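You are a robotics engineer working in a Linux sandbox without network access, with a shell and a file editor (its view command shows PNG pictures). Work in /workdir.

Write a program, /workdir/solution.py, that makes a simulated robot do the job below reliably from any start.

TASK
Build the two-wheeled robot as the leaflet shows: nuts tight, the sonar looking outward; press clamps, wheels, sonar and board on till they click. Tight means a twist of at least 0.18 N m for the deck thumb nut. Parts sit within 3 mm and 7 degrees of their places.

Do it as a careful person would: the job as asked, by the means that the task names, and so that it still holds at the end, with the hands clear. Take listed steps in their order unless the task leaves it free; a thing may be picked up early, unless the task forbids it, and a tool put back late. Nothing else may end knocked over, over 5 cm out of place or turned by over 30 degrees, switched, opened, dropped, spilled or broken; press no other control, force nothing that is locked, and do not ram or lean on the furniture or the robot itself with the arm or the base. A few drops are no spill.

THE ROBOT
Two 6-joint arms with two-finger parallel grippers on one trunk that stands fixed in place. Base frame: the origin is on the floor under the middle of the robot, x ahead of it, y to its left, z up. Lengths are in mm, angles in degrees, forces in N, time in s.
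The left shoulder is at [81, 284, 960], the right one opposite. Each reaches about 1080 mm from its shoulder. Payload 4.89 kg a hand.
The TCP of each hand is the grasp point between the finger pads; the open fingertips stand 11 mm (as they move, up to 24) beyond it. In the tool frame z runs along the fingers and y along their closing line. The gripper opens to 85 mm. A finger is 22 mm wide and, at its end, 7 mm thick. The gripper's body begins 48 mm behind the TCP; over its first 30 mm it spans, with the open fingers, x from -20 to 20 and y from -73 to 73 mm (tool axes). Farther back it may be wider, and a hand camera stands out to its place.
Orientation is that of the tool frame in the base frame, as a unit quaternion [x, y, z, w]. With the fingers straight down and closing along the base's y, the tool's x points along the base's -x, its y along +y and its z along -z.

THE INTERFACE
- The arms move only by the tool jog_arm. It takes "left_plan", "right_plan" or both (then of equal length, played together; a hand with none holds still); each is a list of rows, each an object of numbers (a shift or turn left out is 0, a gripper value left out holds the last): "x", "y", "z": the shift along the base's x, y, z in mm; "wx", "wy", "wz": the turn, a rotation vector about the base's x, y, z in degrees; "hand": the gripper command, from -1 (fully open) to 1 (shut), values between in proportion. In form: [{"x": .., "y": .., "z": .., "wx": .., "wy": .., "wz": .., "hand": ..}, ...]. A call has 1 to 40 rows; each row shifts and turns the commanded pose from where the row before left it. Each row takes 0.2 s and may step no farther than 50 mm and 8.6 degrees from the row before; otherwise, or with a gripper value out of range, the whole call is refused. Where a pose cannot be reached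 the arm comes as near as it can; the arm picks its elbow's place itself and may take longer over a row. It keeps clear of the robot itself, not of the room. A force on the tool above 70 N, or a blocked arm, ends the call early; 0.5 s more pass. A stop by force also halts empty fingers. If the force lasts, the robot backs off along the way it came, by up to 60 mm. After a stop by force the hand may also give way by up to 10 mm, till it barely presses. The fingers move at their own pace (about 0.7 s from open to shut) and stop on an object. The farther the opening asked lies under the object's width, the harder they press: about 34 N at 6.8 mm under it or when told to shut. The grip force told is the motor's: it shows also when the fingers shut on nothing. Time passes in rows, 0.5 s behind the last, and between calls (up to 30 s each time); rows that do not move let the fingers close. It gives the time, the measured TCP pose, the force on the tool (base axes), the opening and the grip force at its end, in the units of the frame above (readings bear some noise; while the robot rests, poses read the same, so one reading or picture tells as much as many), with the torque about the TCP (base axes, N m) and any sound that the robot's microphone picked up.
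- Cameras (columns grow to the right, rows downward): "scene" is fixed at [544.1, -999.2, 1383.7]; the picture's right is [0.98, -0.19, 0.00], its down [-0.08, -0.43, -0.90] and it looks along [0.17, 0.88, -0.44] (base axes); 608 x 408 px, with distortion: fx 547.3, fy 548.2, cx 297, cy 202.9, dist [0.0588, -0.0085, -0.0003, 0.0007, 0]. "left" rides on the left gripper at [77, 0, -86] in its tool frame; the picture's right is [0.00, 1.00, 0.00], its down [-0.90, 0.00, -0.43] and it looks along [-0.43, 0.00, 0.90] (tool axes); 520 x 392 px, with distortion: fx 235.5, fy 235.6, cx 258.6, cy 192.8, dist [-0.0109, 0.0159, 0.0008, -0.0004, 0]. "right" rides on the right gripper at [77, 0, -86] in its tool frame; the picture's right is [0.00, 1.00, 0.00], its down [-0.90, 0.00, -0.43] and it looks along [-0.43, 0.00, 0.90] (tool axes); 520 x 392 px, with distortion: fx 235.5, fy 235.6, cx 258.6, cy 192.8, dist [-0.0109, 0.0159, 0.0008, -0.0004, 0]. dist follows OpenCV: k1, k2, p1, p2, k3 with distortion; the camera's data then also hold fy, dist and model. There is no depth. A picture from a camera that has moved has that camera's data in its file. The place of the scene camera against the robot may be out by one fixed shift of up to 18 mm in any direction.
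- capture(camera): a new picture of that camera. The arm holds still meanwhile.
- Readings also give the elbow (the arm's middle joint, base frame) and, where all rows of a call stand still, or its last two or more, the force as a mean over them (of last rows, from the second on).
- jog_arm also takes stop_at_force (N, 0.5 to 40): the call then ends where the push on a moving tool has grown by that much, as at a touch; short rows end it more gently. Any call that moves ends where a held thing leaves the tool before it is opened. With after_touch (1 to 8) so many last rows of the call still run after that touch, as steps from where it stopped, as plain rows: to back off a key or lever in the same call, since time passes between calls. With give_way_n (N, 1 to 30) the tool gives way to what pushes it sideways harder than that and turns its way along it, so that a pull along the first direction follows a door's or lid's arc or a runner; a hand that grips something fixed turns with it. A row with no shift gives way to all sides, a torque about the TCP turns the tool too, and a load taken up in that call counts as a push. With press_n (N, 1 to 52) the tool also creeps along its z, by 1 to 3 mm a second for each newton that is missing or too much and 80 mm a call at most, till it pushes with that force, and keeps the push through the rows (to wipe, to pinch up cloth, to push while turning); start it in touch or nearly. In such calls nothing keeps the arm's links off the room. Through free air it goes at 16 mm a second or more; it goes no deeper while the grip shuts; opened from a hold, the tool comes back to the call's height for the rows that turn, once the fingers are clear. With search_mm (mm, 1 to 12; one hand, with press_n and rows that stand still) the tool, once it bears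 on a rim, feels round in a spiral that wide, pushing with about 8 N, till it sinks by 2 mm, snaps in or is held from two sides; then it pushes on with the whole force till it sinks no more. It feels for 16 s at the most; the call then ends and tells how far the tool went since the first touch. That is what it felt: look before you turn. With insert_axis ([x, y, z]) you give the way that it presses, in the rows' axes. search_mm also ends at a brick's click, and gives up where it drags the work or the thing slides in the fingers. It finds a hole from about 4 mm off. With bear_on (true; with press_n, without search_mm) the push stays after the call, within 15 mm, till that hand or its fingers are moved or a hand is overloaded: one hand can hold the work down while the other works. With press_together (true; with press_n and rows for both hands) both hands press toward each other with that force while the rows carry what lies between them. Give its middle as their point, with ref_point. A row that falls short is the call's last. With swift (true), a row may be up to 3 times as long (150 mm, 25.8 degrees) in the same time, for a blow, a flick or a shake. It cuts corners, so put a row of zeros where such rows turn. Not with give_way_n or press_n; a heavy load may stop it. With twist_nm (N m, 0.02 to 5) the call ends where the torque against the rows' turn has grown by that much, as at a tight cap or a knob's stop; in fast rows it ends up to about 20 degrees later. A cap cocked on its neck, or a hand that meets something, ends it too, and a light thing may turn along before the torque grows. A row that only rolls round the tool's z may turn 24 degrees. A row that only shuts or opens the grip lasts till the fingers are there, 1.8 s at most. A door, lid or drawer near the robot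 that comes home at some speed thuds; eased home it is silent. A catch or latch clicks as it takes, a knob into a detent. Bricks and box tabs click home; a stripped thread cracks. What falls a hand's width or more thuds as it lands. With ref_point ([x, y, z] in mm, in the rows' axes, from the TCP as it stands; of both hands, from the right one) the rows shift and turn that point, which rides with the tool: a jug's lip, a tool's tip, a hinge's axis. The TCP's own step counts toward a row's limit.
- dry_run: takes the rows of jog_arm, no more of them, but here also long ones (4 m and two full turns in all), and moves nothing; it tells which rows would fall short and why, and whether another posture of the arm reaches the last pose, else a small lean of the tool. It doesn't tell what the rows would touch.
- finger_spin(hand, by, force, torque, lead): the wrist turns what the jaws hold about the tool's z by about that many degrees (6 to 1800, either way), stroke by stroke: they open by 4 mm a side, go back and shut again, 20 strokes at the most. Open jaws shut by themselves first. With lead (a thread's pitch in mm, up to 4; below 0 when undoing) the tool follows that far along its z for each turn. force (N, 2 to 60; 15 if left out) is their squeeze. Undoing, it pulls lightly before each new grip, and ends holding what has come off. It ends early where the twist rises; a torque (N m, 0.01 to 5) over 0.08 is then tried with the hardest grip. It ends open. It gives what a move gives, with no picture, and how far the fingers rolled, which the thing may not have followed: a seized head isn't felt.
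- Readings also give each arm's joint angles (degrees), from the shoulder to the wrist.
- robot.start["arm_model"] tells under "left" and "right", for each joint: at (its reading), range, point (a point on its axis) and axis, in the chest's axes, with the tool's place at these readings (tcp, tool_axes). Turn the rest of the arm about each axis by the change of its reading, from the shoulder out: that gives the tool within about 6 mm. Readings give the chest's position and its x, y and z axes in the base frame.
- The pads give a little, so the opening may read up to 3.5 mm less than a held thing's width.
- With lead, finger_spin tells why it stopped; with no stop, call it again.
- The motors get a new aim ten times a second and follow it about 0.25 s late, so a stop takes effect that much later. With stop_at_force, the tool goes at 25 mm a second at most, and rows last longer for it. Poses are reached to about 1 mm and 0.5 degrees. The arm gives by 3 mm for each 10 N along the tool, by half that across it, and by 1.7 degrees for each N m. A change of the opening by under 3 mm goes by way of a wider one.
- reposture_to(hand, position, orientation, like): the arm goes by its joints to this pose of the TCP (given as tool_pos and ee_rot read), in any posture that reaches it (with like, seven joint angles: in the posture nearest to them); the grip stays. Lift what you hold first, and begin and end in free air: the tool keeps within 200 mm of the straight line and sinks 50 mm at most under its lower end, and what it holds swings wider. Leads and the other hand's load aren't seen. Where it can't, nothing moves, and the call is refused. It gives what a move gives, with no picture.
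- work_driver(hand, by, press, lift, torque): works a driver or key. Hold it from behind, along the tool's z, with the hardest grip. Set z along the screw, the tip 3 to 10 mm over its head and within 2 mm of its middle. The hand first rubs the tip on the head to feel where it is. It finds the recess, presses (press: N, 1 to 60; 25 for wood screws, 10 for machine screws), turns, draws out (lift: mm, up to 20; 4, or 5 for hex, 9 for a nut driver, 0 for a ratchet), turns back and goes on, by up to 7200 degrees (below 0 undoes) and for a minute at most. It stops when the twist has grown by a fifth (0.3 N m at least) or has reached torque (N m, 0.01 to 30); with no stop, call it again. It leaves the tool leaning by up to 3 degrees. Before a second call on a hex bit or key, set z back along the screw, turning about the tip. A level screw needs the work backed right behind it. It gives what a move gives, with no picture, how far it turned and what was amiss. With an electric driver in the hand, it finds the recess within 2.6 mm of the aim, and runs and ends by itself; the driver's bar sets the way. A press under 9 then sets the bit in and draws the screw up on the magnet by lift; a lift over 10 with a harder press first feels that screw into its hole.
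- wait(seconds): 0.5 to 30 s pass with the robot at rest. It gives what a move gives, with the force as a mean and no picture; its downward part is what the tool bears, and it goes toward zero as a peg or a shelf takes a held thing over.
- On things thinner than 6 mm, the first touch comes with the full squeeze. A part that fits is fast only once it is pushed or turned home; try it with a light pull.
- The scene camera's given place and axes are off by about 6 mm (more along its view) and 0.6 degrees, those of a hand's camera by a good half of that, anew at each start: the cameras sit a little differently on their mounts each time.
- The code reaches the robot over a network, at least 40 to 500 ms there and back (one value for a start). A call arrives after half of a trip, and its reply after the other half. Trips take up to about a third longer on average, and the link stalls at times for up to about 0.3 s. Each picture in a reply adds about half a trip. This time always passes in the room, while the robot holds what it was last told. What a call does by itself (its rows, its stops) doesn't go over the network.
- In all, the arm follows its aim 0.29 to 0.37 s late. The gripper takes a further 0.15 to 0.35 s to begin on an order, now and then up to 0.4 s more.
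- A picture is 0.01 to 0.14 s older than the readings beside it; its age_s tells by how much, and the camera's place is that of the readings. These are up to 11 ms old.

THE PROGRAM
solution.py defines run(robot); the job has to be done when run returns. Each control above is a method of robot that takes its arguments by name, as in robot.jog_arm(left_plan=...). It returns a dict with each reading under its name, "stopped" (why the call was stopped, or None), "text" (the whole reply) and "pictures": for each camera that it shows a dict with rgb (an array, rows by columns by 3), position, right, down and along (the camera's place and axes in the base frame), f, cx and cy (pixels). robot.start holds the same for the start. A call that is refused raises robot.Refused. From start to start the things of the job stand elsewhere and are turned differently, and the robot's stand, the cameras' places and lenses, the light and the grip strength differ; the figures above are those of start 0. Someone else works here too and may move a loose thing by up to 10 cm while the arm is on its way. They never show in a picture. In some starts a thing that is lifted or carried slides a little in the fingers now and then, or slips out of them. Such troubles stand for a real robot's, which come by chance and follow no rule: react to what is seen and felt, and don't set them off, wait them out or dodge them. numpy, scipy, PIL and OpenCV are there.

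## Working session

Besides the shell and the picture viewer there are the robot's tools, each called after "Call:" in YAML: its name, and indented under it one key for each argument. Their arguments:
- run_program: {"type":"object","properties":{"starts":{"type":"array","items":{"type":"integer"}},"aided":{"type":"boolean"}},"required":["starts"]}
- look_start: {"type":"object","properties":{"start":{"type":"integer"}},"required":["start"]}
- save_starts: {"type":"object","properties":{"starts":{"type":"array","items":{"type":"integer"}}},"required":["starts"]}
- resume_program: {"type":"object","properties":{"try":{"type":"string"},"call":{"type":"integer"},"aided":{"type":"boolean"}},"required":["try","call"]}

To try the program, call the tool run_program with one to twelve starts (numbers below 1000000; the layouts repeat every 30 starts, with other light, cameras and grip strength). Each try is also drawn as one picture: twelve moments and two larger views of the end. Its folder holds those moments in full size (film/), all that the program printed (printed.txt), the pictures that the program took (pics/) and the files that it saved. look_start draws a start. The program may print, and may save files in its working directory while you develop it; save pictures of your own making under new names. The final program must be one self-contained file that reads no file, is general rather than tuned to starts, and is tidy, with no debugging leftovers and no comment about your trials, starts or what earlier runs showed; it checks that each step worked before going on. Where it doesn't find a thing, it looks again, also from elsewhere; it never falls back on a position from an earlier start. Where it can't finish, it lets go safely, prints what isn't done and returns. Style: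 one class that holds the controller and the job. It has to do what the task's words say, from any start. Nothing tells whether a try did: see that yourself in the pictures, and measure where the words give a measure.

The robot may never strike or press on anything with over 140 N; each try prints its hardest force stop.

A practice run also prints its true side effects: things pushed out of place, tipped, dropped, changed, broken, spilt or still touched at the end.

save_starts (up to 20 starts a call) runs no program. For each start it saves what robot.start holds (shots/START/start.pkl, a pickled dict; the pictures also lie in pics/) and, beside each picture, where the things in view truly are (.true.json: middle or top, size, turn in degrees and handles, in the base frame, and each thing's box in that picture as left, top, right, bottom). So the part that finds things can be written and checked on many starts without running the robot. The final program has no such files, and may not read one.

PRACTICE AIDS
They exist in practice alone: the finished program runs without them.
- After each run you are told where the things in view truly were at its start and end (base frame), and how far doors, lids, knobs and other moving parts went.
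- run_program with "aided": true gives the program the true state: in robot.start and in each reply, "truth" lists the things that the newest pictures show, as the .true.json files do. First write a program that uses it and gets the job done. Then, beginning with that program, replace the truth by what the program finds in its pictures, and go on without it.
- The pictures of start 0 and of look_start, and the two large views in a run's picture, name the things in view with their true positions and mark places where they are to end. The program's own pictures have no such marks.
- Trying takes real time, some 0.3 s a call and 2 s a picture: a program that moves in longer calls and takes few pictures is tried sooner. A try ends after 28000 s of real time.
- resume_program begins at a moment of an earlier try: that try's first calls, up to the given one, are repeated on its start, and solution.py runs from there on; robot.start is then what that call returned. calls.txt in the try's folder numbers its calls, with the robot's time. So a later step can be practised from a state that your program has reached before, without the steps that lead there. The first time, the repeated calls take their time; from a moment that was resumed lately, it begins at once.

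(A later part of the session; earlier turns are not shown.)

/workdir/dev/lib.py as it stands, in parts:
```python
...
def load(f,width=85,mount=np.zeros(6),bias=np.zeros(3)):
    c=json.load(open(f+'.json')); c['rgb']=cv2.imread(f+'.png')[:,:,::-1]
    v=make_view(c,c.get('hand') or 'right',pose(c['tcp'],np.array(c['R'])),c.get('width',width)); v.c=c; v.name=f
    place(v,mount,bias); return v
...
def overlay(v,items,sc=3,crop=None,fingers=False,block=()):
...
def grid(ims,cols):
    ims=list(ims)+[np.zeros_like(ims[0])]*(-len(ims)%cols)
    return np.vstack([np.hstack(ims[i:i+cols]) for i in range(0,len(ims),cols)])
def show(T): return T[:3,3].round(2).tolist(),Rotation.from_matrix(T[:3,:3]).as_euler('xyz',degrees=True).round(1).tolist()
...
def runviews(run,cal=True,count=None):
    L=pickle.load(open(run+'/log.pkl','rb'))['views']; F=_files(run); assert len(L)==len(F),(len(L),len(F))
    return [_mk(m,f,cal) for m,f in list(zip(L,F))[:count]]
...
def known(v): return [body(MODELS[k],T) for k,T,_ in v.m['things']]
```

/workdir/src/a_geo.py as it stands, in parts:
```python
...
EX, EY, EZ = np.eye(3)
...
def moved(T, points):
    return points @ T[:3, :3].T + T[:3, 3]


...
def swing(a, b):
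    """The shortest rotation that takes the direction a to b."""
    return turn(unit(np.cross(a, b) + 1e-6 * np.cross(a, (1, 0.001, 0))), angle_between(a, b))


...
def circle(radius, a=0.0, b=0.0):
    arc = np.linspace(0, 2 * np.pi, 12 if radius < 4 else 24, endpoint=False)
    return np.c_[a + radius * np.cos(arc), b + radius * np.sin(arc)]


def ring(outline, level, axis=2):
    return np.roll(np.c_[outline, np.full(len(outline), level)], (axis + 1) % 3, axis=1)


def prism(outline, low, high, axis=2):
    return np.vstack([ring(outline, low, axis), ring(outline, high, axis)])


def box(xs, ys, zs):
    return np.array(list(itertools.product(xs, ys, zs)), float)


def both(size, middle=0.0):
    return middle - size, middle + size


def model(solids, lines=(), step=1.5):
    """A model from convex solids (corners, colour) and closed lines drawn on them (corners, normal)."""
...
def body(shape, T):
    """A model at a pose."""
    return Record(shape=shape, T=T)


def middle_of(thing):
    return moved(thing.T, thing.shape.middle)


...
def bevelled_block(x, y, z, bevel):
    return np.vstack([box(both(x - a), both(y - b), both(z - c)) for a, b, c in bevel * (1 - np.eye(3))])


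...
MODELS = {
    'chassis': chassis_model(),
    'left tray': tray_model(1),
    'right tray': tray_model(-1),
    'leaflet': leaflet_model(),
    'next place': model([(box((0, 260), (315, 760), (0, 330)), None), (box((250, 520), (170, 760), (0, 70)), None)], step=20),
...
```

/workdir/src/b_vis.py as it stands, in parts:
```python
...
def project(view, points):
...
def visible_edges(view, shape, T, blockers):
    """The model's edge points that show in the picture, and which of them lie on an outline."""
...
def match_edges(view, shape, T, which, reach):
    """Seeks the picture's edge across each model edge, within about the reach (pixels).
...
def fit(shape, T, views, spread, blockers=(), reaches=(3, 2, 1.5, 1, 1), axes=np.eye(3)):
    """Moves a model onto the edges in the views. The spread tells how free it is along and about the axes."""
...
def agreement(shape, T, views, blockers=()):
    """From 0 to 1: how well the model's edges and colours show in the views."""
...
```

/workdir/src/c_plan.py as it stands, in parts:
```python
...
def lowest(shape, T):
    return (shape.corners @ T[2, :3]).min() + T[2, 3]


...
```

```bash
cd /workdir; cat dev/hook.py dev/mk.sh dev/lib.py dev/tr.sh dev/ov.py; tail -60 solution.py; for s in 1024 1027 1028 1029; do grep PART runs/021_start$s/trace.txt; done
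```

```text
# ---- development harness
import pickle, time, traceback
LOG = {'views': [], 'events': []}
_OUT = open('trace.txt', 'w')
def _p(*a): print(*a, file=_OUT, flush=True)
def _s(T): return '[%.1f %.1f %.1f|%.1f %.1f %.1f]' % (*T[:3, 3], *Rotation.from_matrix(T[:3, :3]).as_euler('xyz', degrees=True))
def _d(T): return '[%.2f %.2f %.2f|%.1f %.1f %.1f]' % (*T[:3, 3], *rotation_vector(T))
_NAMES = {'battery': 'pack', 'sonar': 'head'}
class Dev(Builder):
    n = 0; truth = {}
    def call(self, control, **a):
        self.n += 1; r = None
        try:
            r = Builder.call(self, control, **a); return r
        finally:
            R = self.readings
            if R.get('stopped') and (control != 'jog_arm' or 'force' not in R['stopped'] or 'stop_at_force' not in a): _p('   #%d stopped' % self.n, R['stopped'][:200], R.get('fingers rolled', ''))
            if r and r.get('heard'): _p('   #%d heard' % self.n, r['heard'])
    def look(self, hand):
        v = Builder.look(self, hand); v.n = self.n
        LOG['views'].append(dict(n=self.n, hand=hand, tool=v.told_tool, width=self.width(hand), errors=self.errors.copy(), truth=self.readings.get('truth'),
            things=[(next(k for k, m in MODELS.items() if m is t.shape), t.T.copy(), getattr(t, 'seat', None) is not None) for t in self.others()],
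            load=self.load and (self.load.part.kind.name, self.load.hold.copy()), other=(self.tool(other_hand(hand)), self.width(other_hand(hand)))))
        return v
    def tr(self, part):
        m = middle_of(part); L = [np.array(t['centre']) - (0, 0, 740) - m for t in self.readings.get('truth') or [] if t['name'].endswith(_NAMES.get(part.kind.name, part.kind.name))]
        return 'truth%s' % min(L, key=np.linalg.norm).round(1).tolist() if L else ''
    def survey(self):
        Builder.survey(self); _p('t%.0f survey' % self.readings['t'], self.errors.round(1).tolist(), self.middle.round())
        for p in self.parts: _p('   ', p.kind.name, _s(p.T))
    def search(self, kind, views, area, others):
        f = Builder.search(self, kind, views, area, others); _p('  #%d search' % self.n, kind.name, len(views), f and ('%.2f' % f.merit, _s(f.T))); return f
    def refine(self, part, views):
        T = part.T; ok = Builder.refine(self, part, views)
        if part is not self.chassis: _p('  #%d refine' % self.n, part.kind.name, ok, _s(part.T), 'd%.1f' % distance(T, part.T), ['%.2f' % agreement(part.shape, part.T, [v], self.others(part)) for v in views], self.tr(part))
        return ok
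    def follow_chassis(self, views):
        T = self.chassis.T; ok = Builder.follow_chassis(self, views)
        _p('  #%d chassis' % self.n, ok, _d(inverse(T) @ self.chassis.T), '%.2f' % agreement(self.chassis.shape, self.chassis.T, views, self.others(self.chassis)), self.tr(self.chassis)); return ok
    def refine_hold(self, view, *a):
        H = self.load.hold; m = self.load.part.shape.middle; Builder.refine_hold(self, view, *a); G = self.load.hold
        _p('  #%d hold' % self.n, (moved(G, m) - moved(H, m)).round(2).tolist(), rotation_vector(G @ inverse(H)).round(1).tolist(), '%.2f' % agreement(self.load.part.shape, self.load.part.T, [view]), self.tr(self.load.part))
    def pick(self, part, plan, views):
        lean = lambda T: angle_between(T[:3, 2], -EZ)
        _p('  #%d pick' % self.n, part.kind.name, plan.hand, 'w%.0f g%.1f cost%.1f lean %.0f>%.0f roll %.0f>%.0f open %.0f>%.0f' % (plan.grip.width, plan.grip.cost, plan.cost, lean(plan.pick.T), lean(plan.put.T), roll_of(plan.hand, plan.pick.T), roll_of(plan.hand, plan.put.T), plan.pick.opening, plan.put.opening))
        return Builder.pick(self, part, plan, views)
    def put_down(self, target):
        _p('  #%d put' % self.n, _s(target)); Builder.put_down(self, target)
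    def feel(self, hand, goal, stride):
        r = Builder.feel(self, hand, goal, stride)
        if self.readings['stopped'] or self.load: _p('  #%d feel %.1f' % (self.n, r), (self.tool(hand) - goal)[:3, 3].round(1).tolist(), self.readings[hand + '_ft_force'], self.readings[hand + '_wrist_torque'], bool(self.readings['stopped']), self.width(hand))
        return r
    def press(self, hand, way):
        n = self.n; T = self.tool(hand); r = Builder.press(self, hand, way); _p('  #%d press' % self.n, r, self.n - n, '%.1f' % distance(T, self.tool(hand)), self.readings[hand + '_ft_force']); return r
    def steady(self, hand, busy):
        Builder.steady(self, hand, busy); _p('  #%d steady' % self.n, hand, _s(inverse(self.chassis.T) @ self.tool(hand)), self.width(hand))
    def persist(self, action, *a):
        def wrapped(*a):
            _p('t%.0f #%d' % (self.readings['t'], self.n), action.__name__, a[0].kind.name if a else '')
            try: return action(*a)
            except Setback as e: _p('  #%d SETBACK' % self.n, e); raise
        if STOP and (a[0].kind.name if a else action.__name__) == STOP: raise Setback('stop')
        return Builder.persist(self, wrapped, *a)
def run(robot):
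    t0 = time.time(); d = Dev(robot)
    try: d.build()
    except Exception: _p(traceback.format_exc()); print(traceback.format_exc()[-600:])
    _p('end t%.0f calls %d pics %d real %.0f cpu %.0f' % (d.readings['t'], d.n, len(LOG['views']), time.time() - t0, time.process_time()))
    pickle.dump(LOG, open('log.pkl', 'wb'))
#!/bin/bash
# mk.sh [STOP|final]
cd /workdir
if [ "$1" = final ]; then cat src/[a-d]_*.py > solution.py; else (cat src/[a-d]_*.py dev/hook.py; echo "STOP = '$1'") > solution.py; fi
python -c "import ast;ast.parse(open('solution.py').read())"; wc -l solution.py
import sys,json,glob,pickle,time
exec(''.join(open(f).read() for f in sorted(glob.glob('/workdir/src/[a-c]_*.py'))))
def load(f,width=85,mount=np.zeros(6),bias=np.zeros(3)):
    c=json.load(open(f+'.json')); c['rgb']=cv2.imread(f+'.png')[:,:,::-1]
    v=make_view(c,c.get('hand') or 'right',pose(c['tcp'],np.array(c['R'])),c.get('width',width)); v.c=c; v.name=f
    place(v,mount,bias); return v
def place(v,mount,bias):
    S=pose(bias-EZ*TABLE_HEIGHT); v.camera=S@v.told@twist(mount); v.tool=S@v.told_tool
def overlay(v,items,sc=3,crop=None,fingers=False,block=()):
    im=cv2.resize((v.rgb[:,:,::-1]*255).astype(np.uint8),None,fx=sc,fy=sc,interpolation=cv2.INTER_CUBIC); U=[]
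    for k,b0 in enumerate(items):
        sh,T=b0.shape,b0.T
        i,sil=visible_edges(v,sh,T,[b for j,b in enumerate(items) if j!=k]+list(block)); uv=project(v,moved(T,sh.points[i])); U.append(project(v,moved(T,sh.middle[None])))
        for p,q in zip((uv+.5)*sc-.5,sil): cv2.circle(im,(int(round(p[0])),int(round(p[1]))),1 if sc>1.5 else 0,(0,255,0) if q else (255,255,0),-1)
    if fingers:
        for V,_ in v.fingers.solids:
            cv2.polylines(im,[cv2.convexHull(((project(v,moved(v.tool,V))+.5)*sc).astype(np.int32))],True,(255,0,255),1)
    if crop:
        c=U[0][0]; im=cv2.getRectSubPix(im,(int(crop[0]*sc),int(crop[1]*sc)),(int(c[0]*sc),int(c[1]*sc)))
    return im
def grid(ims,cols):
    ims=list(ims)+[np.zeros_like(ims[0])]*(-len(ims)%cols)
    return np.vstack([np.hstack(ims[i:i+cols]) for i in range(0,len(ims),cols)])
def show(T): return T[:3,3].round(2).tolist(),Rotation.from_matrix(T[:3,:3]).as_euler('xyz',degrees=True).round(1).tolist()
KIND={'chassis':'chassis','motor':'motor','pillar':'pillar','pack':'battery','deck':'deck','clamp':'clamp','wheel':'wheel','nut':'nut','board':'board','head':'sonar','tray':'tray','leaflet':'leaflet'}
def truths(views):
    th={}
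    for v in views:
        for t in v.c.get('truth',[]):
            k=KIND.get(t['name'].split()[-1]); 
            if k: th[(k,tuple(t['centre']))]=t
    return [(k,t) for (k,_),t in th.items()]
def survey(run):
    V=[]
    for f in sorted(glob.glob(f'{run}/[sc][lr]*.png')):
        v=load(f[:-4]); v.hand='left' if f.split('/')[-1][1]=='l' else 'right'; v.survey=f.split('/')[-1][0]=='s'; V.append(v)
    return V
def from_truth(k,t):
    c=np.array(t['centre'])-[0,0,740]; y=t['yaw']
    if k=='tray': k='left tray' if 'first' in t['name'] else 'right tray'; return k,shift(*c[:2])@turn(EZ,y+90)
    R={'chassis':turn(EZ,y-90),'deck':turn(EZ,y+90),'board':turn(EZ,y+90),'clamp':turn(EZ,y+90),'battery':turn(EZ,y+90),'sonar':turn(EZ,y-90)@turn(EY,90),'leaflet':turn(EZ,y+90)}.get(k,np.eye(4))
    return k,pose(c)@R@pose(-MODELS[k].middle)

def _files(run): return sorted((f[:-4] for f in glob.glob(run+'/pics/*.png') if not f.split('/')[-1].startswith('000')),key=lambda f:int(f.split('/')[-1].split('_')[0]))
def _mk(m,f,cal=True):
    c=json.load(open(f+'.json')); c['rgb']=cv2.imread(f+'.png')[:,:,::-1]; c['truth']=m['truth'] or []
    v=make_view(c,m['hand'],m['tool'],m['width']); v.c=c; v.m=m; v.n=m['n']; v.name=f; aim(v,(m['errors'] if cal else np.zeros((2,9)))[HANDS.index(v.hand)]); return v
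def runviews(run,cal=True,count=None):
    L=pickle.load(open(run+'/log.pkl','rb'))['views']; F=_files(run); assert len(L)==len(F),(len(L),len(F))
    return [_mk(m,f,cal) for m,f in list(zip(L,F))[:count]]
def oneview(run,n):
    L=pickle.load(open(run+'/log.pkl','rb'))['views']; F=_files(run)
    return _mk(*min(zip(L,F),key=lambda p:abs(p[0]['n']-n)))
def known(v): return [body(MODELS[k],T) for k,T,_ in v.m['things']]
#!/bin/bash
# tr.sh run [from] [to]
f=$(ls -d /workdir/runs/*$1* | tail -1); sed -n '/survey \[/,$p' $f/trace.txt | grep -v '^    [a-z]' | sed "s/'//g; s/, / /g; s/^  //" | sed -n "${2:-1},${3:-999}p" | cut -c1-170
# ov.py run kind scale crop n1 n2 ... : overlay known things / load
exec(open('/workdir/dev/lib.py').read())
run=glob.glob('/workdir/runs/*'+sys.argv[1]+'*')[-1]; kind=sys.argv[2]; sc=float(sys.argv[3]); crop=[int(v) for v in sys.argv[4].split('x')]; ims=[]
for n in sys.argv[5:]:
    plain=n.endswith('p'); v=oneview(run,int(n.rstrip('p'))); K=known(v)
    mine=sorted([b for b in K if b.shape is MODELS[kind]],key=lambda b:np.linalg.norm(middle_of(b)-v.tool[:3,3]))[:1]
    if plain:
        c=project(v,middle_of(mine[0])[None])[0]; im=cv2.getRectSubPix(cv2.resize((v.rgb[:,:,::-1]*255).astype(np.uint8),None,fx=sc,fy=sc,interpolation=cv2.INTER_CUBIC),(int(crop[0]*sc),int(crop[1]*sc)),(int(c[0]*sc),int(c[1]*sc)))
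    else: im=overlay(v,mine,sc,crop,block=[b for b in K if b is not mine[0]])
    cv2.putText(im,str(v.n),(3,12),0,.45,(255,0,255),1); ims.append(im)
cv2.imwrite('/workdir/pics/m.png',grid(ims,max(1,int(1600//(crop[0]*sc)))))
        v = Builder.look(self, hand); v.n = self.n
        LOG['views'].append(dict(n=self.n, hand=hand, tool=v.told_tool, width=self.width(hand), errors=self.errors.copy(), truth=self.readings.get('truth'),
            things=[(next(k for k, m in MODELS.items() if m is t.shape), t.T.copy(), getattr(t, 'seat', None) is not None) for t in self.others()],
            load=self.load and (self.load.part.kind.name, self.load.hold.copy()), other=(self.tool(other_hand(hand)), self.width(other_hand(hand)))))
        return v
    def tr(self, part):
        m = middle_of(part); L = [np.array(t['centre']) - (0, 0, 740) - m for t in self.readings.get('truth') or [] if t['name'].endswith(_NAMES.get(part.kind.name, part.kind.name))]
        return 'truth%s' % min(L, key=np.linalg.norm).round(1).tolist() if L else ''
    def survey(self):
        Builder.survey(self); _p('t%.0f survey' % self.readings['t'], self.errors.round(1).tolist(), self.middle.round())
        for p in self.parts: _p('   ', p.kind.name, _s(p.T))
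    def search(self, kind, views, area, others):
        f = Builder.search(self, kind, views, area, others); _p('  #%d search' % self.n, kind.name, len(views), f and ('%.2f' % f.merit, _s(f.T))); return f
    def refine(self, part, views):
        T = part.T; ok = Builder.refine(self, part, views)
        if part is not self.chassis: _p('  #%d refine' % self.n, part.kind.name, ok, _s(part.T), 'd%.1f' % distance(T, part.T), ['%.2f' % agreement(part.shape, part.T, [v], self.others(part)) for v in views], self.tr(part))
        return ok
    def follow_chassis(self, views):
        T = self.chassis.T; ok = Builder.follow_chassis(self, views)
        _p('  #%d chassis' % self.n, ok, _d(inverse(T) @ self.chassis.T), '%.2f' % agreement(self.chassis.shape, self.chassis.T, views, self.others(self.chassis)), self.tr(self.chassis)); return ok
    def refine_hold(self, view, *a):
        H = self.load.hold; m = self.load.part.shape.middle; Builder.refine_hold(self, view, *a); G = self.load.hold
        _p('  #%d hold' % self.n, (moved(G, m) - moved(H, m)).round(2).tolist(), rotation_vector(G @ inverse(H)).round(1).tolist(), '%.2f' % agreement(self.load.part.shape, self.load.part.T, [view]), self.tr(self.load.part))
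    def pick(self, part, plan, views):
        lean = lambda T: angle_between(T[:3, 2], -EZ)
        _p('  #%d pick' % self.n, part.kind.name, plan.hand, 'w%.0f g%.1f cost%.1f lean %.0f>%.0f roll %.0f>%.0f open %.0f>%.0f' % (plan.grip.width, plan.grip.cost, plan.cost, lean(plan.pick.T), lean(plan.put.T), roll_of(plan.hand, plan.pick.T), roll_of(plan.hand, plan.put.T), plan.pick.opening, plan.put.opening))
        return Builder.pick(self, part, plan, views)
    def put_down(self, target):
        _p('  #%d put' % self.n, _s(target)); Builder.put_down(self, target)
    def feel(self, hand, goal, stride):
        r = Builder.feel(self, hand, goal, stride)
        if self.readings['stopped'] or self.load: _p('  #%d feel %.1f' % (self.n, r), (self.tool(hand) - goal)[:3, 3].round(1).tolist(), self.readings[hand + '_ft_force'], self.readings[hand + '_wrist_torque'], bool(self.readings['stopped']), self.width(hand))
        return r
    def press(self, hand, way):
        n = self.n; T = self.tool(hand); r = Builder.press(self, hand, way); _p('  #%d press' % self.n, r, self.n - n, '%.1f' % distance(T, self.tool(hand)), self.readings[hand + '_ft_force']); return r
    def steady(self, hand, busy):
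        Builder.steady(self, hand, busy); _p('  #%d steady' % self.n, hand, _s(inverse(self.chassis.T) @ self.tool(hand)), self.width(hand))
    def persist(self, action, *a):
        def wrapped(*a):
            _p('t%.0f #%d' % (self.readings['t'], self.n), action.__name__, a[0].kind.name if a else '')
            try: return action(*a)
            except Setback as e: _p('  #%d SETBACK' % self.n, e); raise
        if STOP and (a[0].kind.name if a else action.__name__) == STOP: raise Setback('stop')
        return Builder.persist(self, wrapped, *a)
def run(robot):
    t0 = time.time(); d = Dev(robot)
    try: d.build()
    except Exception: _p(traceback.format_exc()); print(traceback.format_exc()[-600:])
    _p('end t%.0f calls %d pics %d real %.0f cpu %.0f' % (d.readings['t'], d.n, len(LOG['views']), time.time() - t0, time.process_time()))
    pickle.dump(LOG, open('log.pkl', 'wb'))
STOP = ''
def _build(self):
    self.survey(); seen = set()
    for p in sorted(self.loose_parts(), key=lambda p: -p.T[1, 3]):
        if p.kind.name in seen and p.kind.name not in ('motor', 'nut'): continue
        seen.add(p.kind.name); h = nearer_hand(middle_of(p)); _p('PART', p.kind.name, self.n, middle_of(p).round().tolist())
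        for roll, far, leans in ((-120, 50, (0, 15, 30)), (-40, 60, (0, 15, 30)), (0, 45, (35,)), (50, 60, (0, 15, 30)), (130, 50, (20,))):
            try: self.look_at(h, middle_of(p), roll, far, leans)
            except Setback as e: _p(e)
Dev.build = _build
PART nut 72 [646.0, 344.0, 6.0]
PART pillar 85 [682.0, 268.0, 15.0]
PART clamp 97 [484.0, 221.0, 13.0]
PART wheel 105 [575.0, 215.0, 30.0]
PART motor 115 [574.0, 98.0, 13.0]
PART deck 127 [692.0, 54.0, 18.0]
PART battery 137 [579.0, 16.0, 9.0]
PART nut 150 [519.0, -16.0, 7.0]
PART motor 162 [575.0, -258.0, 14.0]
PART sonar 174 [642.0, -369.0, 11.0]
PART board 186 [656.0, -466.0, 8.0]
PART wheel 99 [625.0, 332.0, 30.0]
PART deck 112 [818.0, 320.0, 6.0]
PART battery 123 [707.0, 217.0, 13.0]
PART motor 135 [619.0, 215.0, 13.0]
PART clamp 145 [574.0, 173.0, 18.0]
PART nut 157 [564.0, 104.0, 8.0]
PART nut 168 [549.0, 32.0, 7.0]
PART pillar 180 [619.0, 23.0, 16.0]
PART motor 193 [615.0, -158.0, 14.0]
PART board 207 [755.0, -273.0, 13.0]
PART sonar 220 [594.0, -378.0, 7.0]
PART wheel 126 [589.0, 393.0, 31.0]
PART nut 145 [493.0, 386.0, 8.0]
PART deck 151 [744.0, 386.0, 15.0]
PART motor 164 [594.0, 276.0, 13.0]
PART clamp 177 [741.0, 248.0, 17.0]
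PART pillar 191 [495.0, 157.0, 17.0]
PART battery 202 [707.0, 101.0, 9.0]
PART sonar 217 [766.0, 7.0, 7.0]
PART board 233 [687.0, -73.0, 14.0]
PART motor 249 [593.0, -110.0, 14.0]
PART nut 262 [488.0, -134.0, 7.0]
PART nut 61 [655.0, 306.0, 6.0]
PART deck 72 [754.0, 281.0, 13.0]
PART wheel 83 [675.0, 215.0, 30.0]
PART clamp 93 [718.0, 179.0, 17.0]
PART battery 104 [932.0, 155.0, 9.0]
PART motor 114 [675.0, 98.0, 13.0]
PART pillar 127 [579.0, -64.0, 16.0]
PART motor 140 [675.0, -257.0, 13.0]
PART sonar 152 [848.0, -294.0, 11.0]
PART nut 163 [776.0, -345.0, 11.0]
PART board 176 [817.0, -504.0, 9.0]
```

```bash
cd /workdir; cat > dev/parts.py <<'EOF'
exec(open('/workdir/dev/lib.py').read())
def dataset():
    D={}
    for run in sorted(glob.glob('/workdir/runs/021_*')):
        V=runviews(run); P=[l.split(None,3) for l in open(run+'/trace.txt') if l.startswith('PART')]
        for i,(_,k,n,p) in enumerate(P):
            e=int(P[i+1][2]) if i+1<len(P) else 1e9; vs=[v for v in V if int(n)<v.n<=e]
            if not vs: continue
            K=known(vs[0]); me=min([b for b in K if b.shape is MODELS[k]],key=lambda b:np.linalg.norm(middle_of(b)-eval(p)))
            D.setdefault(k,[]).append(Record(run=run[-4:],views=vs,T=me.T,others=[b for b in K if b is not me]))
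    return D
def crop(v,p,sc,w):
    c=project(v,p[None])[0]; return cv2.getRectSubPix(cv2.resize((v.rgb[:,:,::-1]*255).astype(np.uint8),None,fx=sc,fy=sc,interpolation=cv2.INTER_CUBIC),(int(w[0]*sc),int(w[1]*sc)),(int(c[0]*sc),int(c[1]*sc)))
if __name__=='__main__' and len(sys.argv)>1 and sys.argv[0].endswith('parts.py'):
    D=dataset(); k=sys.argv[1]; ims=[crop(v,moved(d.T,MODELS[k].middle),float(sys.argv[2]),[int(sys.argv[3])]*2) for d in D[k][:int(sys.argv[4])] for v in d.views[:5]]
    cv2.imwrite('/workdir/pics/m.png',grid(ims,5))
EOF
export OMP_NUM_THREADS=1; python dev/parts.py battery 3 106 3; cp pics/m.png pics/m1.png; python dev/parts.py motor 3 106 3
```

```text
(no output)
```

View /workdir/pics/m1.png

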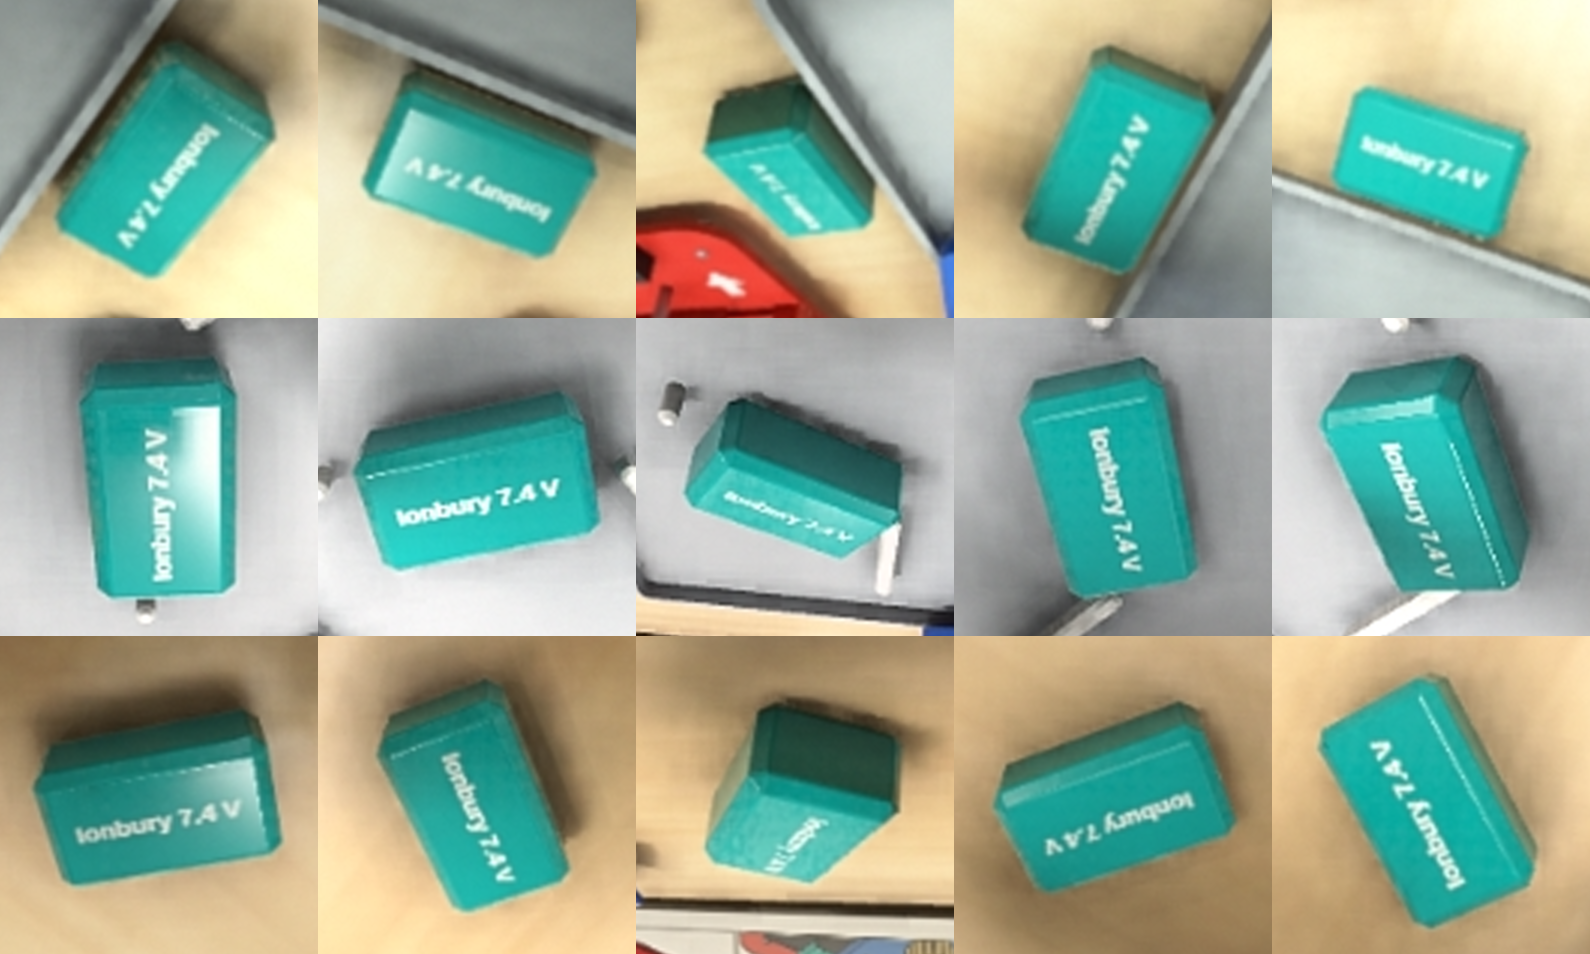

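View /workdir/pics/m.png

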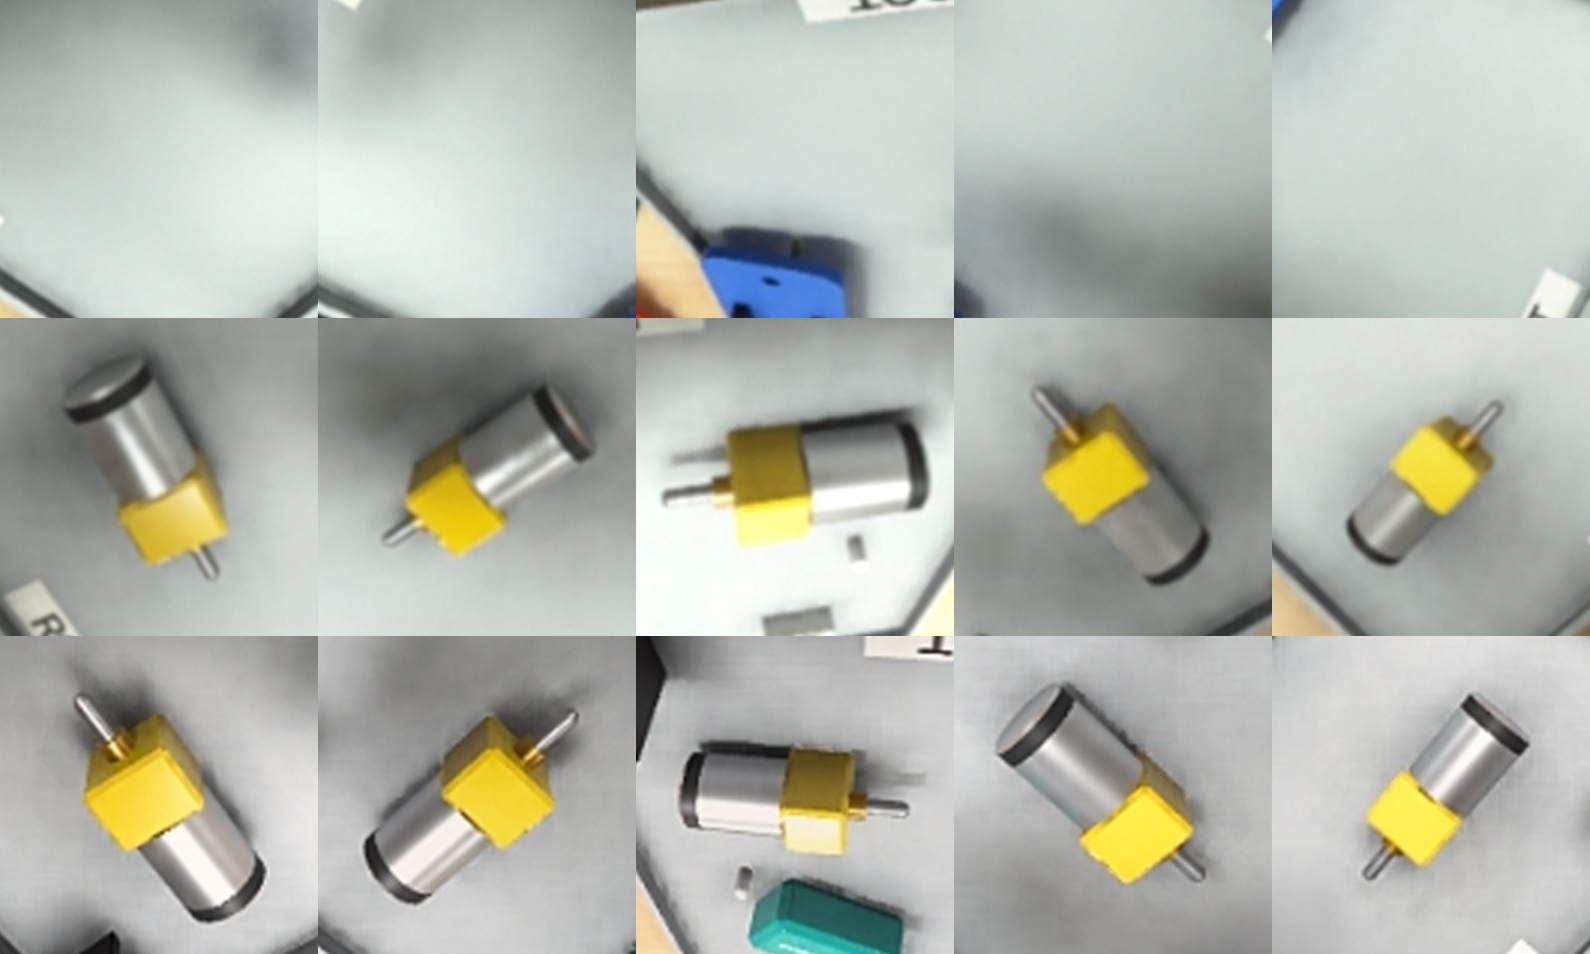

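```bash
cd /workdir; cat > dev/dims.py <<'EOF'
exec(open('/workdir/dev/parts.py').read().split("if __name__")[0])
def blk(xs,ys,zs,b):
    c=np.mean([xs,ys,zs],1); h=np.ptp([xs,ys,zs],axis=1)/2
    return bevelled_block(*h,b)+c
def lathe(profile,axis=2,a=0,b=0): return np.vstack([ring(circle(r,a,b) if max(q for q,_ in profile)<4 else circle(10)*r/10+(a,b),z,axis) for r,z in profile])
SH={
'battery':(dict(x=15,y=25,z=10,b=3),lambda p:model([(bevelled_block(p['x'],p['y'],p['z'],p['b']),'teal')])),
'motor':(dict(w=10,b=1,y0=-1.6,y1=14.2,r=9.8,e=-28.5,band=-25,rc=3.3,yc=18.6,rs=2),lambda p:model([(blk(both(p['w']),(p['y0'],p['y1']),both(p['w']),p['b']),'yellow'),(prism(circle(p['r']),p['band'],p['y0']+.5,1),None),(prism(circle(p['r']),p['e'],p['band'],1),'black'),
   (prism(circle(p['rc']),p['y1'],p['yc'],1),None),(lathe([(p['rs'],p['yc']),(p['rs'],27.3),(1,28.5)],1),None)])),
'nut':(dict(r=12.8,h=7,b=1,hole=3.3),lambda p:model([(lathe([(p['r']-p['b'],-p['h']),(p['r'],p['b']-p['h']),(p['r'],p['h']-p['b']),(p['r']-p['b'],p['h'])]),'brass')],[(ring(circle(p['hole']),p['h']*s),EZ*s) for s in (-1,1)])),
'pillar':(dict(r=8,h=16,hole=3.3),lambda p:model([(prism(circle(p['r']),-p['h'],p['h']),'white')],[(ring(circle(p['hole']),p['h']*s),EZ*s) for s in (-1,1)])),
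'clamp':(dict(x=14.1,y=11,h=14.3,t=3,xi=11.2,yl=11),lambda p:model([(box(both(p['x']),both(p['y']),(p['h']-p['t'],p['h'])),'black')]+[(box((p['xi']*s,p['x']*s),both(p['yl']),(-p['h'],p['h']-p['t'])),'black') for s in (-1,1)])),
'wheel':(dict(r=25.8,w=8,b=1,ri=19),lambda p:model([(lathe([(p['r']-p['b'],-p['w']),(p['r'],p['b']-p['w']),(p['r'],p['w']-p['b']),(p['r']-p['b'],p['w'])],1),'black'),(prism(circle(p['ri']),p['w']-1,p['w']+.1,1),'yellow'),(prism(circle(p['ri']),-p['w']-.1,1-p['w'],1),'grey')])),
}
def score(shape,d):
    s=n=0
    for v in d.views:
        w,o=visible_edges(v,shape,d.T,d.others)
        if len(w)<5: continue
        _,_,off,st=match_edges(v,shape,d.T,w,1); W=0.2+o
        s+=(W*np.minimum(st/10,1)*np.exp(-(off/0.8)**2)).sum(); n+=W.sum()
    return s/max(n,1)
k=sys.argv[1]; P,mk=SH[k]; P=dict(P); D=dataset()[k]; sh=mk(P); good=[]
for d in D:
    d.T=fit(sh,d.T,d.views,(3,3,3,5,5,8),d.others,(4,3,2,1.5,1,1)); a=agreement(sh,d.T,d.views,d.others); lo=lowest(sh,d.T)
    up=d.T[2,:3]; tilt=np.degrees(np.arccos(abs(up).max())) if k not in('wheel',) else abs(np.degrees(np.arcsin(up[1])))
    print(d.run,'%.2f low %.2f tilt %.1f'%(a,lo,tilt),show(d.T))
    if a>0.5 and tilt<4 and k!='wheel':
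        i=abs(up).argmax(); d.T[:3,:3]=swing(d.T[:3,i]*np.sign(up[i]),EZ)[:3,:3]@d.T[:3,:3]; good.append(d)
    elif a>0.5 and k=='wheel': good.append(d)
def refit(sh):
    for d in good: d.T=fit(sh,d.T,d.views,(3,3,3,1e-3,1e-3,8),d.others,(1,1))
for step in (0.5,0.3,0.2,0.1):
    refit(mk(P))
    for q in P:
        ds=np.array([-2,-1,0,1,2])*step; sc=[np.mean([score(s,d) for d in good]) for s in (mk({**P,q:max(P[q]+e,0.05) if q=='b' else P[q]+e}) for e in ds)]
        c=np.polyfit(ds,sc,2); e=np.clip(-c[1]/2/c[0],ds[0],ds[-1]) if c[0]<0 else ds[np.argmax(sc)]
        P[q]=round(float(max(P[q]+e,0.05) if q=='b' else P[q]+e),2)
    print(step,P,'%.3f'%max(sc),[round(float(lowest(mk(P),d.T)),2) for d in good],flush=True)
sh=mk(P); cv2.imwrite(f'/workdir/pics/d_{k}.png',grid([overlay(v,[body(sh,d.T)],4,(80,80)) for d in good[:3] for v in d.views[:5]],5))
EOF
export OMP_NUM_THREADS=1; (python dev/dims.py battery; python dev/dims.py nut; python dev/dims.py pillar) > /tmp/a.txt 2>&1 & (python dev/dims.py motor; python dev/dims.py clamp; python dev/dims.py wheel) > /tmp/b.txt 2>&1; wait; cat /tmp/a.txt /tmp/b.txt
```

```text
1024 0.72 low -0.44 tilt 2.1 ([579.36, 15.56, 10.19], [-0.6, -2.0, 90.8])
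1027 0.81 low 4.26 tilt 0.6 ([707.15, 216.87, 14.46], [-0.2, -0.5, 146.8])
1028 0.76 low 0.52 tilt 0.2 ([706.74, 100.75, 10.56], [-0.0, -0.2, -123.7])
1029 0.75 low -0.00 tilt 1.6 ([932.18, 155.46, 10.38], [0.2, -1.6, 99.1])
0.5 {'x': 14.85, 'y': 24.91, 'z': 10.01, 'b': 3.0} 0.686 [0.13, 4.48, 0.54, 0.35]
0.3 {'x': 14.82, 'y': 24.86, 'z': 9.99, 'b': 2.98} 0.687 [0.33, 4.54, 0.59, 0.45]
0.2 {'x': 14.82, 'y': 24.85, 'z': 9.94, 'b': 2.95} 0.688 [0.45, 4.62, 0.66, 0.54]
0.1 {'x': 14.82, 'y': 24.85, 'z': 9.89, 'b': 2.94} 0.689 [0.52, 4.7, 0.73, 0.62]
1024 0.67 low -0.05 tilt 2.5 ([646.23, 343.44, 7.45], [0.6, -2.4, 17.2])
1024 0.60 low 0.47 tilt 1.7 ([518.62, -15.7, 7.81], [-0.2, -1.7, 13.6])
1027 0.68 low 1.01 tilt 1.0 ([564.33, 104.42, 8.22], [-0.1, -1.0, 18.4])
1027 0.67 low 0.85 tilt 0.9 ([549.08, 31.68, 8.04], [-0.5, -0.8, 2.1])
1028 0.67 low 0.07 tilt 4.4 ([492.92, 386.34, 7.95], [-1.8, -4.0, -1.9])
1028 0.66 low 1.62 tilt 0.6 ([487.78, -133.85, 8.73], [0.3, 0.5, 11.4])
1029 0.63 low 0.40 tilt 1.4 ([653.98, 305.4, 7.69], [1.1, -0.9, 7.1])
1029 0.67 low 4.86 tilt 0.8 ([776.14, -344.79, 12.02], [-0.7, 0.3, -4.3])
0.5 {'r': 12.7, 'h': 7.08, 'b': 0.8, 'hole': 3.14} 0.536 [0.57, 0.78, 1.14, 1.02, 1.64, 0.67, 4.92]
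0.3 {'r': 12.7, 'h': 7.06, 'b': 0.55, 'hole': 3.22} 0.550 [0.41, 0.74, 0.87, 0.85, 1.46, 0.5, 4.78]
0.2 {'r': 12.72, 'h': 7.01, 'b': 0.34, 'hole': 3.25} 0.567 [0.2, 0.72, 0.7, 0.68, 1.17, 0.36, 4.66]
0.1 {'r': 12.73, 'h': 6.89, 'b': 0.22, 'hole': 3.26} 0.576 [0.19, 0.81, 0.71, 0.7, 1.1, 0.33, 4.62]
1024 0.82 low -0.04 tilt 0.4 ([682.15, 268.29, 16.02], [-0.4, -0.1, 16.0])
1027 0.82 low 0.43 tilt 0.2 ([619.28, 23.06, 16.46], [-0.1, -0.2, 28.4])
1028 0.73 low 0.42 tilt 0.1 ([495.33, 156.58, 16.44], [-0.1, 0.1, 16.4])
1029 0.60 low 0.27 tilt 0.5 ([579.0, -63.59, 16.33], [0.4, -0.2, -3.9])
0.5 {'r': 7.99, 'h': 16.11, 'hole': 3.21} 0.607 [-0.13, 0.35, 0.31, 0.18]
0.3 {'r': 7.98, 'h': 16.17, 'hole': 3.39} 0.601 [-0.28, 0.25, 0.18, 0.01]
0.2 {'r': 7.97, 'h': 16.23, 'hole': 3.41} 0.596 [-0.37, 0.1, 0.05, -0.11]
0.1 {'r': 7.97, 'h': 16.28, 'hole': 3.39} 0.593 [-0.49, 0.01, -0.05, -0.22]
1024 0.01 low 2.54 tilt 1.6 ([574.57, 97.87, 12.78], [0.6, 1.5, 0.2])
1024 0.56 low 4.21 tilt 0.3 ([574.63, -257.87, 14.27], [-0.0, 0.3, -179.9])
1027 0.61 low 2.71 tilt 3.0 ([619.14, 214.96, 13.98], [3.0, -0.5, -2.2])
1027 0.56 low 1.99 tilt 3.9 ([614.8, -157.84, 13.68], [3.8, 0.5, -179.6])
1028 0.61 low 3.63 tilt 1.4 ([593.98, 276.11, 14.05], [1.3, -0.6, 2.5])
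1028 0.62 low 2.78 tilt 2.9 ([593.39, -110.47, 13.98], [2.8, 0.3, 178.2])
1029 0.58 low 2.35 tilt 3.0 ([675.18, 98.24, 13.65], [3.0, 0.1, 0.6])
1029 0.58 low 1.63 tilt 4.3 ([675.17, -257.98, 13.55], [4.3, 0.2, 179.6])
0.5 {'w': 9.92, 'b': 1.0, 'y0': -1.72, 'y1': 14.14, 'r': 9.76, 'e': -27.5, 'band': -26.0, 'rc': 3.09, 'yc': 18.43, 'rs': 1.51} 0.540 [4.38, 4.4, 4.27, 4.35, 4.38, 4.06]
0.3 {'w': 9.89, 'b': 1.0, 'y0': -1.58, 'y1': 14.29, 'r': 9.87, 'e': -26.9, 'band': -26.6, 'rc': 3.33, 'yc': 18.45, 'rs': 1.43} 0.626 [4.36, 4.35, 4.46, 4.56, 4.52, 4.23]
Traceback (most recent call last):
  File "/workdir/dev/dims.py", line 36, in <module>
    ds=np.array([-2,-1,0,1,2])*step; sc=[np.mean([score(s,d) for d in good]) for s in (mk({**P,q:max(P[q]+e,0.05) if q=='b' else P[q]+e}) for e in ds)]
                                                                                      ^^^^^^^^^^^^^^^^^^^^^^^^^^^^^^^^^^^^^^^^^^^^^^^^^^^^^^^^^^^^^^^^
  File "/workdir/dev/dims.py", line 36, in <genexpr>
    ds=np.array([-2,-1,0,1,2])*step; sc=[np.mean([score(s,d) for d in good]) for s in (mk({**P,q:max(P[q]+e,0.05) if q=='b' else P[q]+e}) for e in ds)]
                                                                                       ~~^^^^^^^^^^^^^^^^^^^^^^^^^^^^^^^^^^^^^^^^^^^^^^^^
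  File "/workdir/dev/dims.py", line 8, in <lambda>
    'motor':(dict(w=10,b=1,y0=-1.6,y1=14.2,r=9.8,e=-28.5,band=-25,rc=3.3,yc=18.6,rs=2),lambda p:model([(blk(both(p['w']),(p['y0'],p['y1']),both(p['w']),p['b']),'yellow'),(prism(circle(p['r']),p['band'],p['y0']+.5,1),None),(prism(circle(p['r']),p['e'],p['band'],1),'black'),
                                                                                                ~~~~~^^^^^^^^^^^^^^^^^^^^^^^^^^^^^^^^^^^^^^^^^^^^^^^^^^^^^^^^^^^^^^^^^^^^^^^^^^^^^^^^^^^^^^^^^^^^^^^^^^^^^^^^^^^^^^^^^^^^^^^^^^^^^^^^^^^^^^^^^^^^^^^^^^^^^^^^^^^^^^^^^^^^^^^^^^^^
  File "<string>", line 120, in model
  File "scipy/spatial/_qhull.pyx", line 2492, in scipy.spatial._qhull.ConvexHull.__init__
  File "scipy/spatial/_qhull.pyx", line 356, in scipy.spatial._qhull._Qhull.__init__
scipy.spatial._qhull.QhullError: QH6154 Qhull precision error: Initial simplex is flat (facet 1 is coplanar with the interior point)

While executing:  | qhull i Qt
Options selected for Qhull 2020.2.r 2020/08/31:
  run-id 2057947220  incidence  Qtriangulate  _pre-merge  _zero-centrum
  _max-width 20  Error-roundoff 3.7e-14  _one-merge 2.6e-13
  _near-inside 1.3e-12  Visible-distance 7.4e-14  U-max-coplanar 7.4e-14
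  Width-outside 1.5e-13  _wide-facet 4.5e-13  _maxoutside 3e-13

The input to qhull appears to be less than 3 dimensional, or a
computation has overflowed.

Qhull could not construct a clearly convex simplex from points:
- p12(v4): 1.2e-15   -27  -9.9
- p0(v3):     0   -27   9.9
- p6(v2):   9.9   -27 6.1e-16
- p18(v1):  -9.9   -27 -1.8e-15

The center point is coplanar with a facet, or a vertex is coplanar
with a neighboring facet.  The maximum round off error for
computing distances is 3.7e-14.  The center point, facets and distances
to the center point are as follows:

center point 4.441e-16    -26.8 -3.034e-16

facet p0 p6 p18 distance=    0
facet p12 p6 p18 distance=    0
facet p12 p0 p18 distance=    0
facet p12 p0 p6 distance=    0

These points either have a maximum or minimum x-coordinate, or
they maximize the determinant for k coordinates.  Trial points
are first selected from points that maximize a coordinate.

The min and max coordinates for each dimension are:
  0:     -9.91      9.91  difference= 19.82
  1:     -26.8  -2.225e-308  difference= 26.8
  2:     -9.91      9.91  difference= 19.82

If the input should be full dimensional, you have several options that
may determine an initial simplex:
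  - use 'QJ'  to joggle the input and make it full dimensional
  - use 'QbB' to scale the points to the unit cube
  - use 'QR0' to randomly rotate the input for different maximum points
  - use 'Qs'  to search all points for the initial simplex
  - use 'En'  to specify a maximum roundoff error less than 3.7e-14.
  - trace execution with 'T3' to see the determinant for each point.

If the input is lower dimensional:
  - use 'QJ' to joggle the input and make it full dimensional
  - use 'Qbk:0Bk:0' to delete coordinate k from the input.  You should
    pick the coordinate with the least range.  The hull will have the
    correct topology.
  - determine the flat containing the points, rotate the points
    into a coordinate plane, and delete the other coordinates.
  - add one or more points to make the input full dimensional.

1024 0.73 low -1.21 tilt 1.0 ([484.01, 221.13, 13.32], [0.9, -0.2, -13.1])
1027 0.78 low 3.28 tilt 0.8 ([574.01, 172.86, 17.83], [0.5, 0.6, 93.3])
1028 0.71 low 3.30 tilt 0.6 ([740.8, 247.79, 17.73], [-0.6, 0.1, 6.1])
1029 0.77 low 3.33 tilt 0.2 ([717.96, 179.23, 17.68], [0.1, 0.1, 96.0])
0.5 {'x': 13.89, 'y': 10.76, 'h': 14.49, 't': 2.0, 'xi': 11.19, 'yl': 10.93} 0.685 [-1.2, 3.32, 3.26, 3.19]
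0.3 {'x': 13.87, 'y': 10.77, 'h': 14.55, 't': 1.4, 'xi': 11.13, 'yl': 10.88} 0.699 [-1.15, 3.33, 3.21, 3.08]
0.2 {'x': 13.91, 'y': 10.78, 'h': 14.56, 't': 1.0, 'xi': 11.05, 'yl': 10.84} 0.705 [-1.22, 3.2, 3.14, 3.0]
0.1 {'x': 13.95, 'y': 10.82, 'h': 14.55, 't': 0.87, 'xi': 10.98, 'yl': 10.8} 0.708 [-1.31, 3.14, 3.06, 2.97]
1024 0.74 low 5.24 tilt 0.4 ([574.44, 214.76, 31.07], [-0.4, -1.8, -0.3])
1027 0.73 low 5.42 tilt 0.2 ([624.28, 331.78, 31.24], [-0.2, 1.5, -2.8])
1028 0.73 low 5.33 tilt 0.2 ([590.06, 393.14, 31.14], [-0.2, 2.0, 2.1])
1029 0.72 low 5.15 tilt 0.5 ([674.76, 215.06, 30.99], [-0.5, 2.2, -0.4])
0.5 {'r': 25.97, 'w': 8.05, 'b': 0.89, 'ri': 18.88} 0.672 [5.07, 5.25, 5.16, 4.96]
0.3 {'r': 25.93, 'w': 8.04, 'b': 0.72, 'ri': 18.86} 0.708 [4.84, 5.12, 4.96, 4.84]
0.2 {'r': 25.87, 'w': 8.01, 'b': 0.54, 'ri': 18.88} 0.734 [4.75, 5.09, 4.96, 4.75]
0.1 {'r': 25.82, 'w': 7.96, 'b': 0.38, 'ri': 18.92} 0.761 [4.67, 5.06, 4.95, 4.69]
```

```bash
cd /workdir; export OMP_NUM_THREADS=1; python dev/parts.py clamp 4 80 3; cp pics/m.png pics/m1.png; python dev/parts.py nut 5 64 2; python - <<'EOF'
import json,glob
for t in json.load(open(glob.glob('/workdir/shots/1/*scene*.true.json')[0] if glob.glob('/workdir/shots/1/*scene*.true.json') else glob.glob('/workdir/shots/1/pics/*scene*.true.json')[0])): print({k:v for k,v in t.items() if k not in('box',)})
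EOF
```

```text
Traceback (most recent call last):
  File "<stdin>", line 2, in <module>
AttributeError: 'str' object has no attribute 'items'
```

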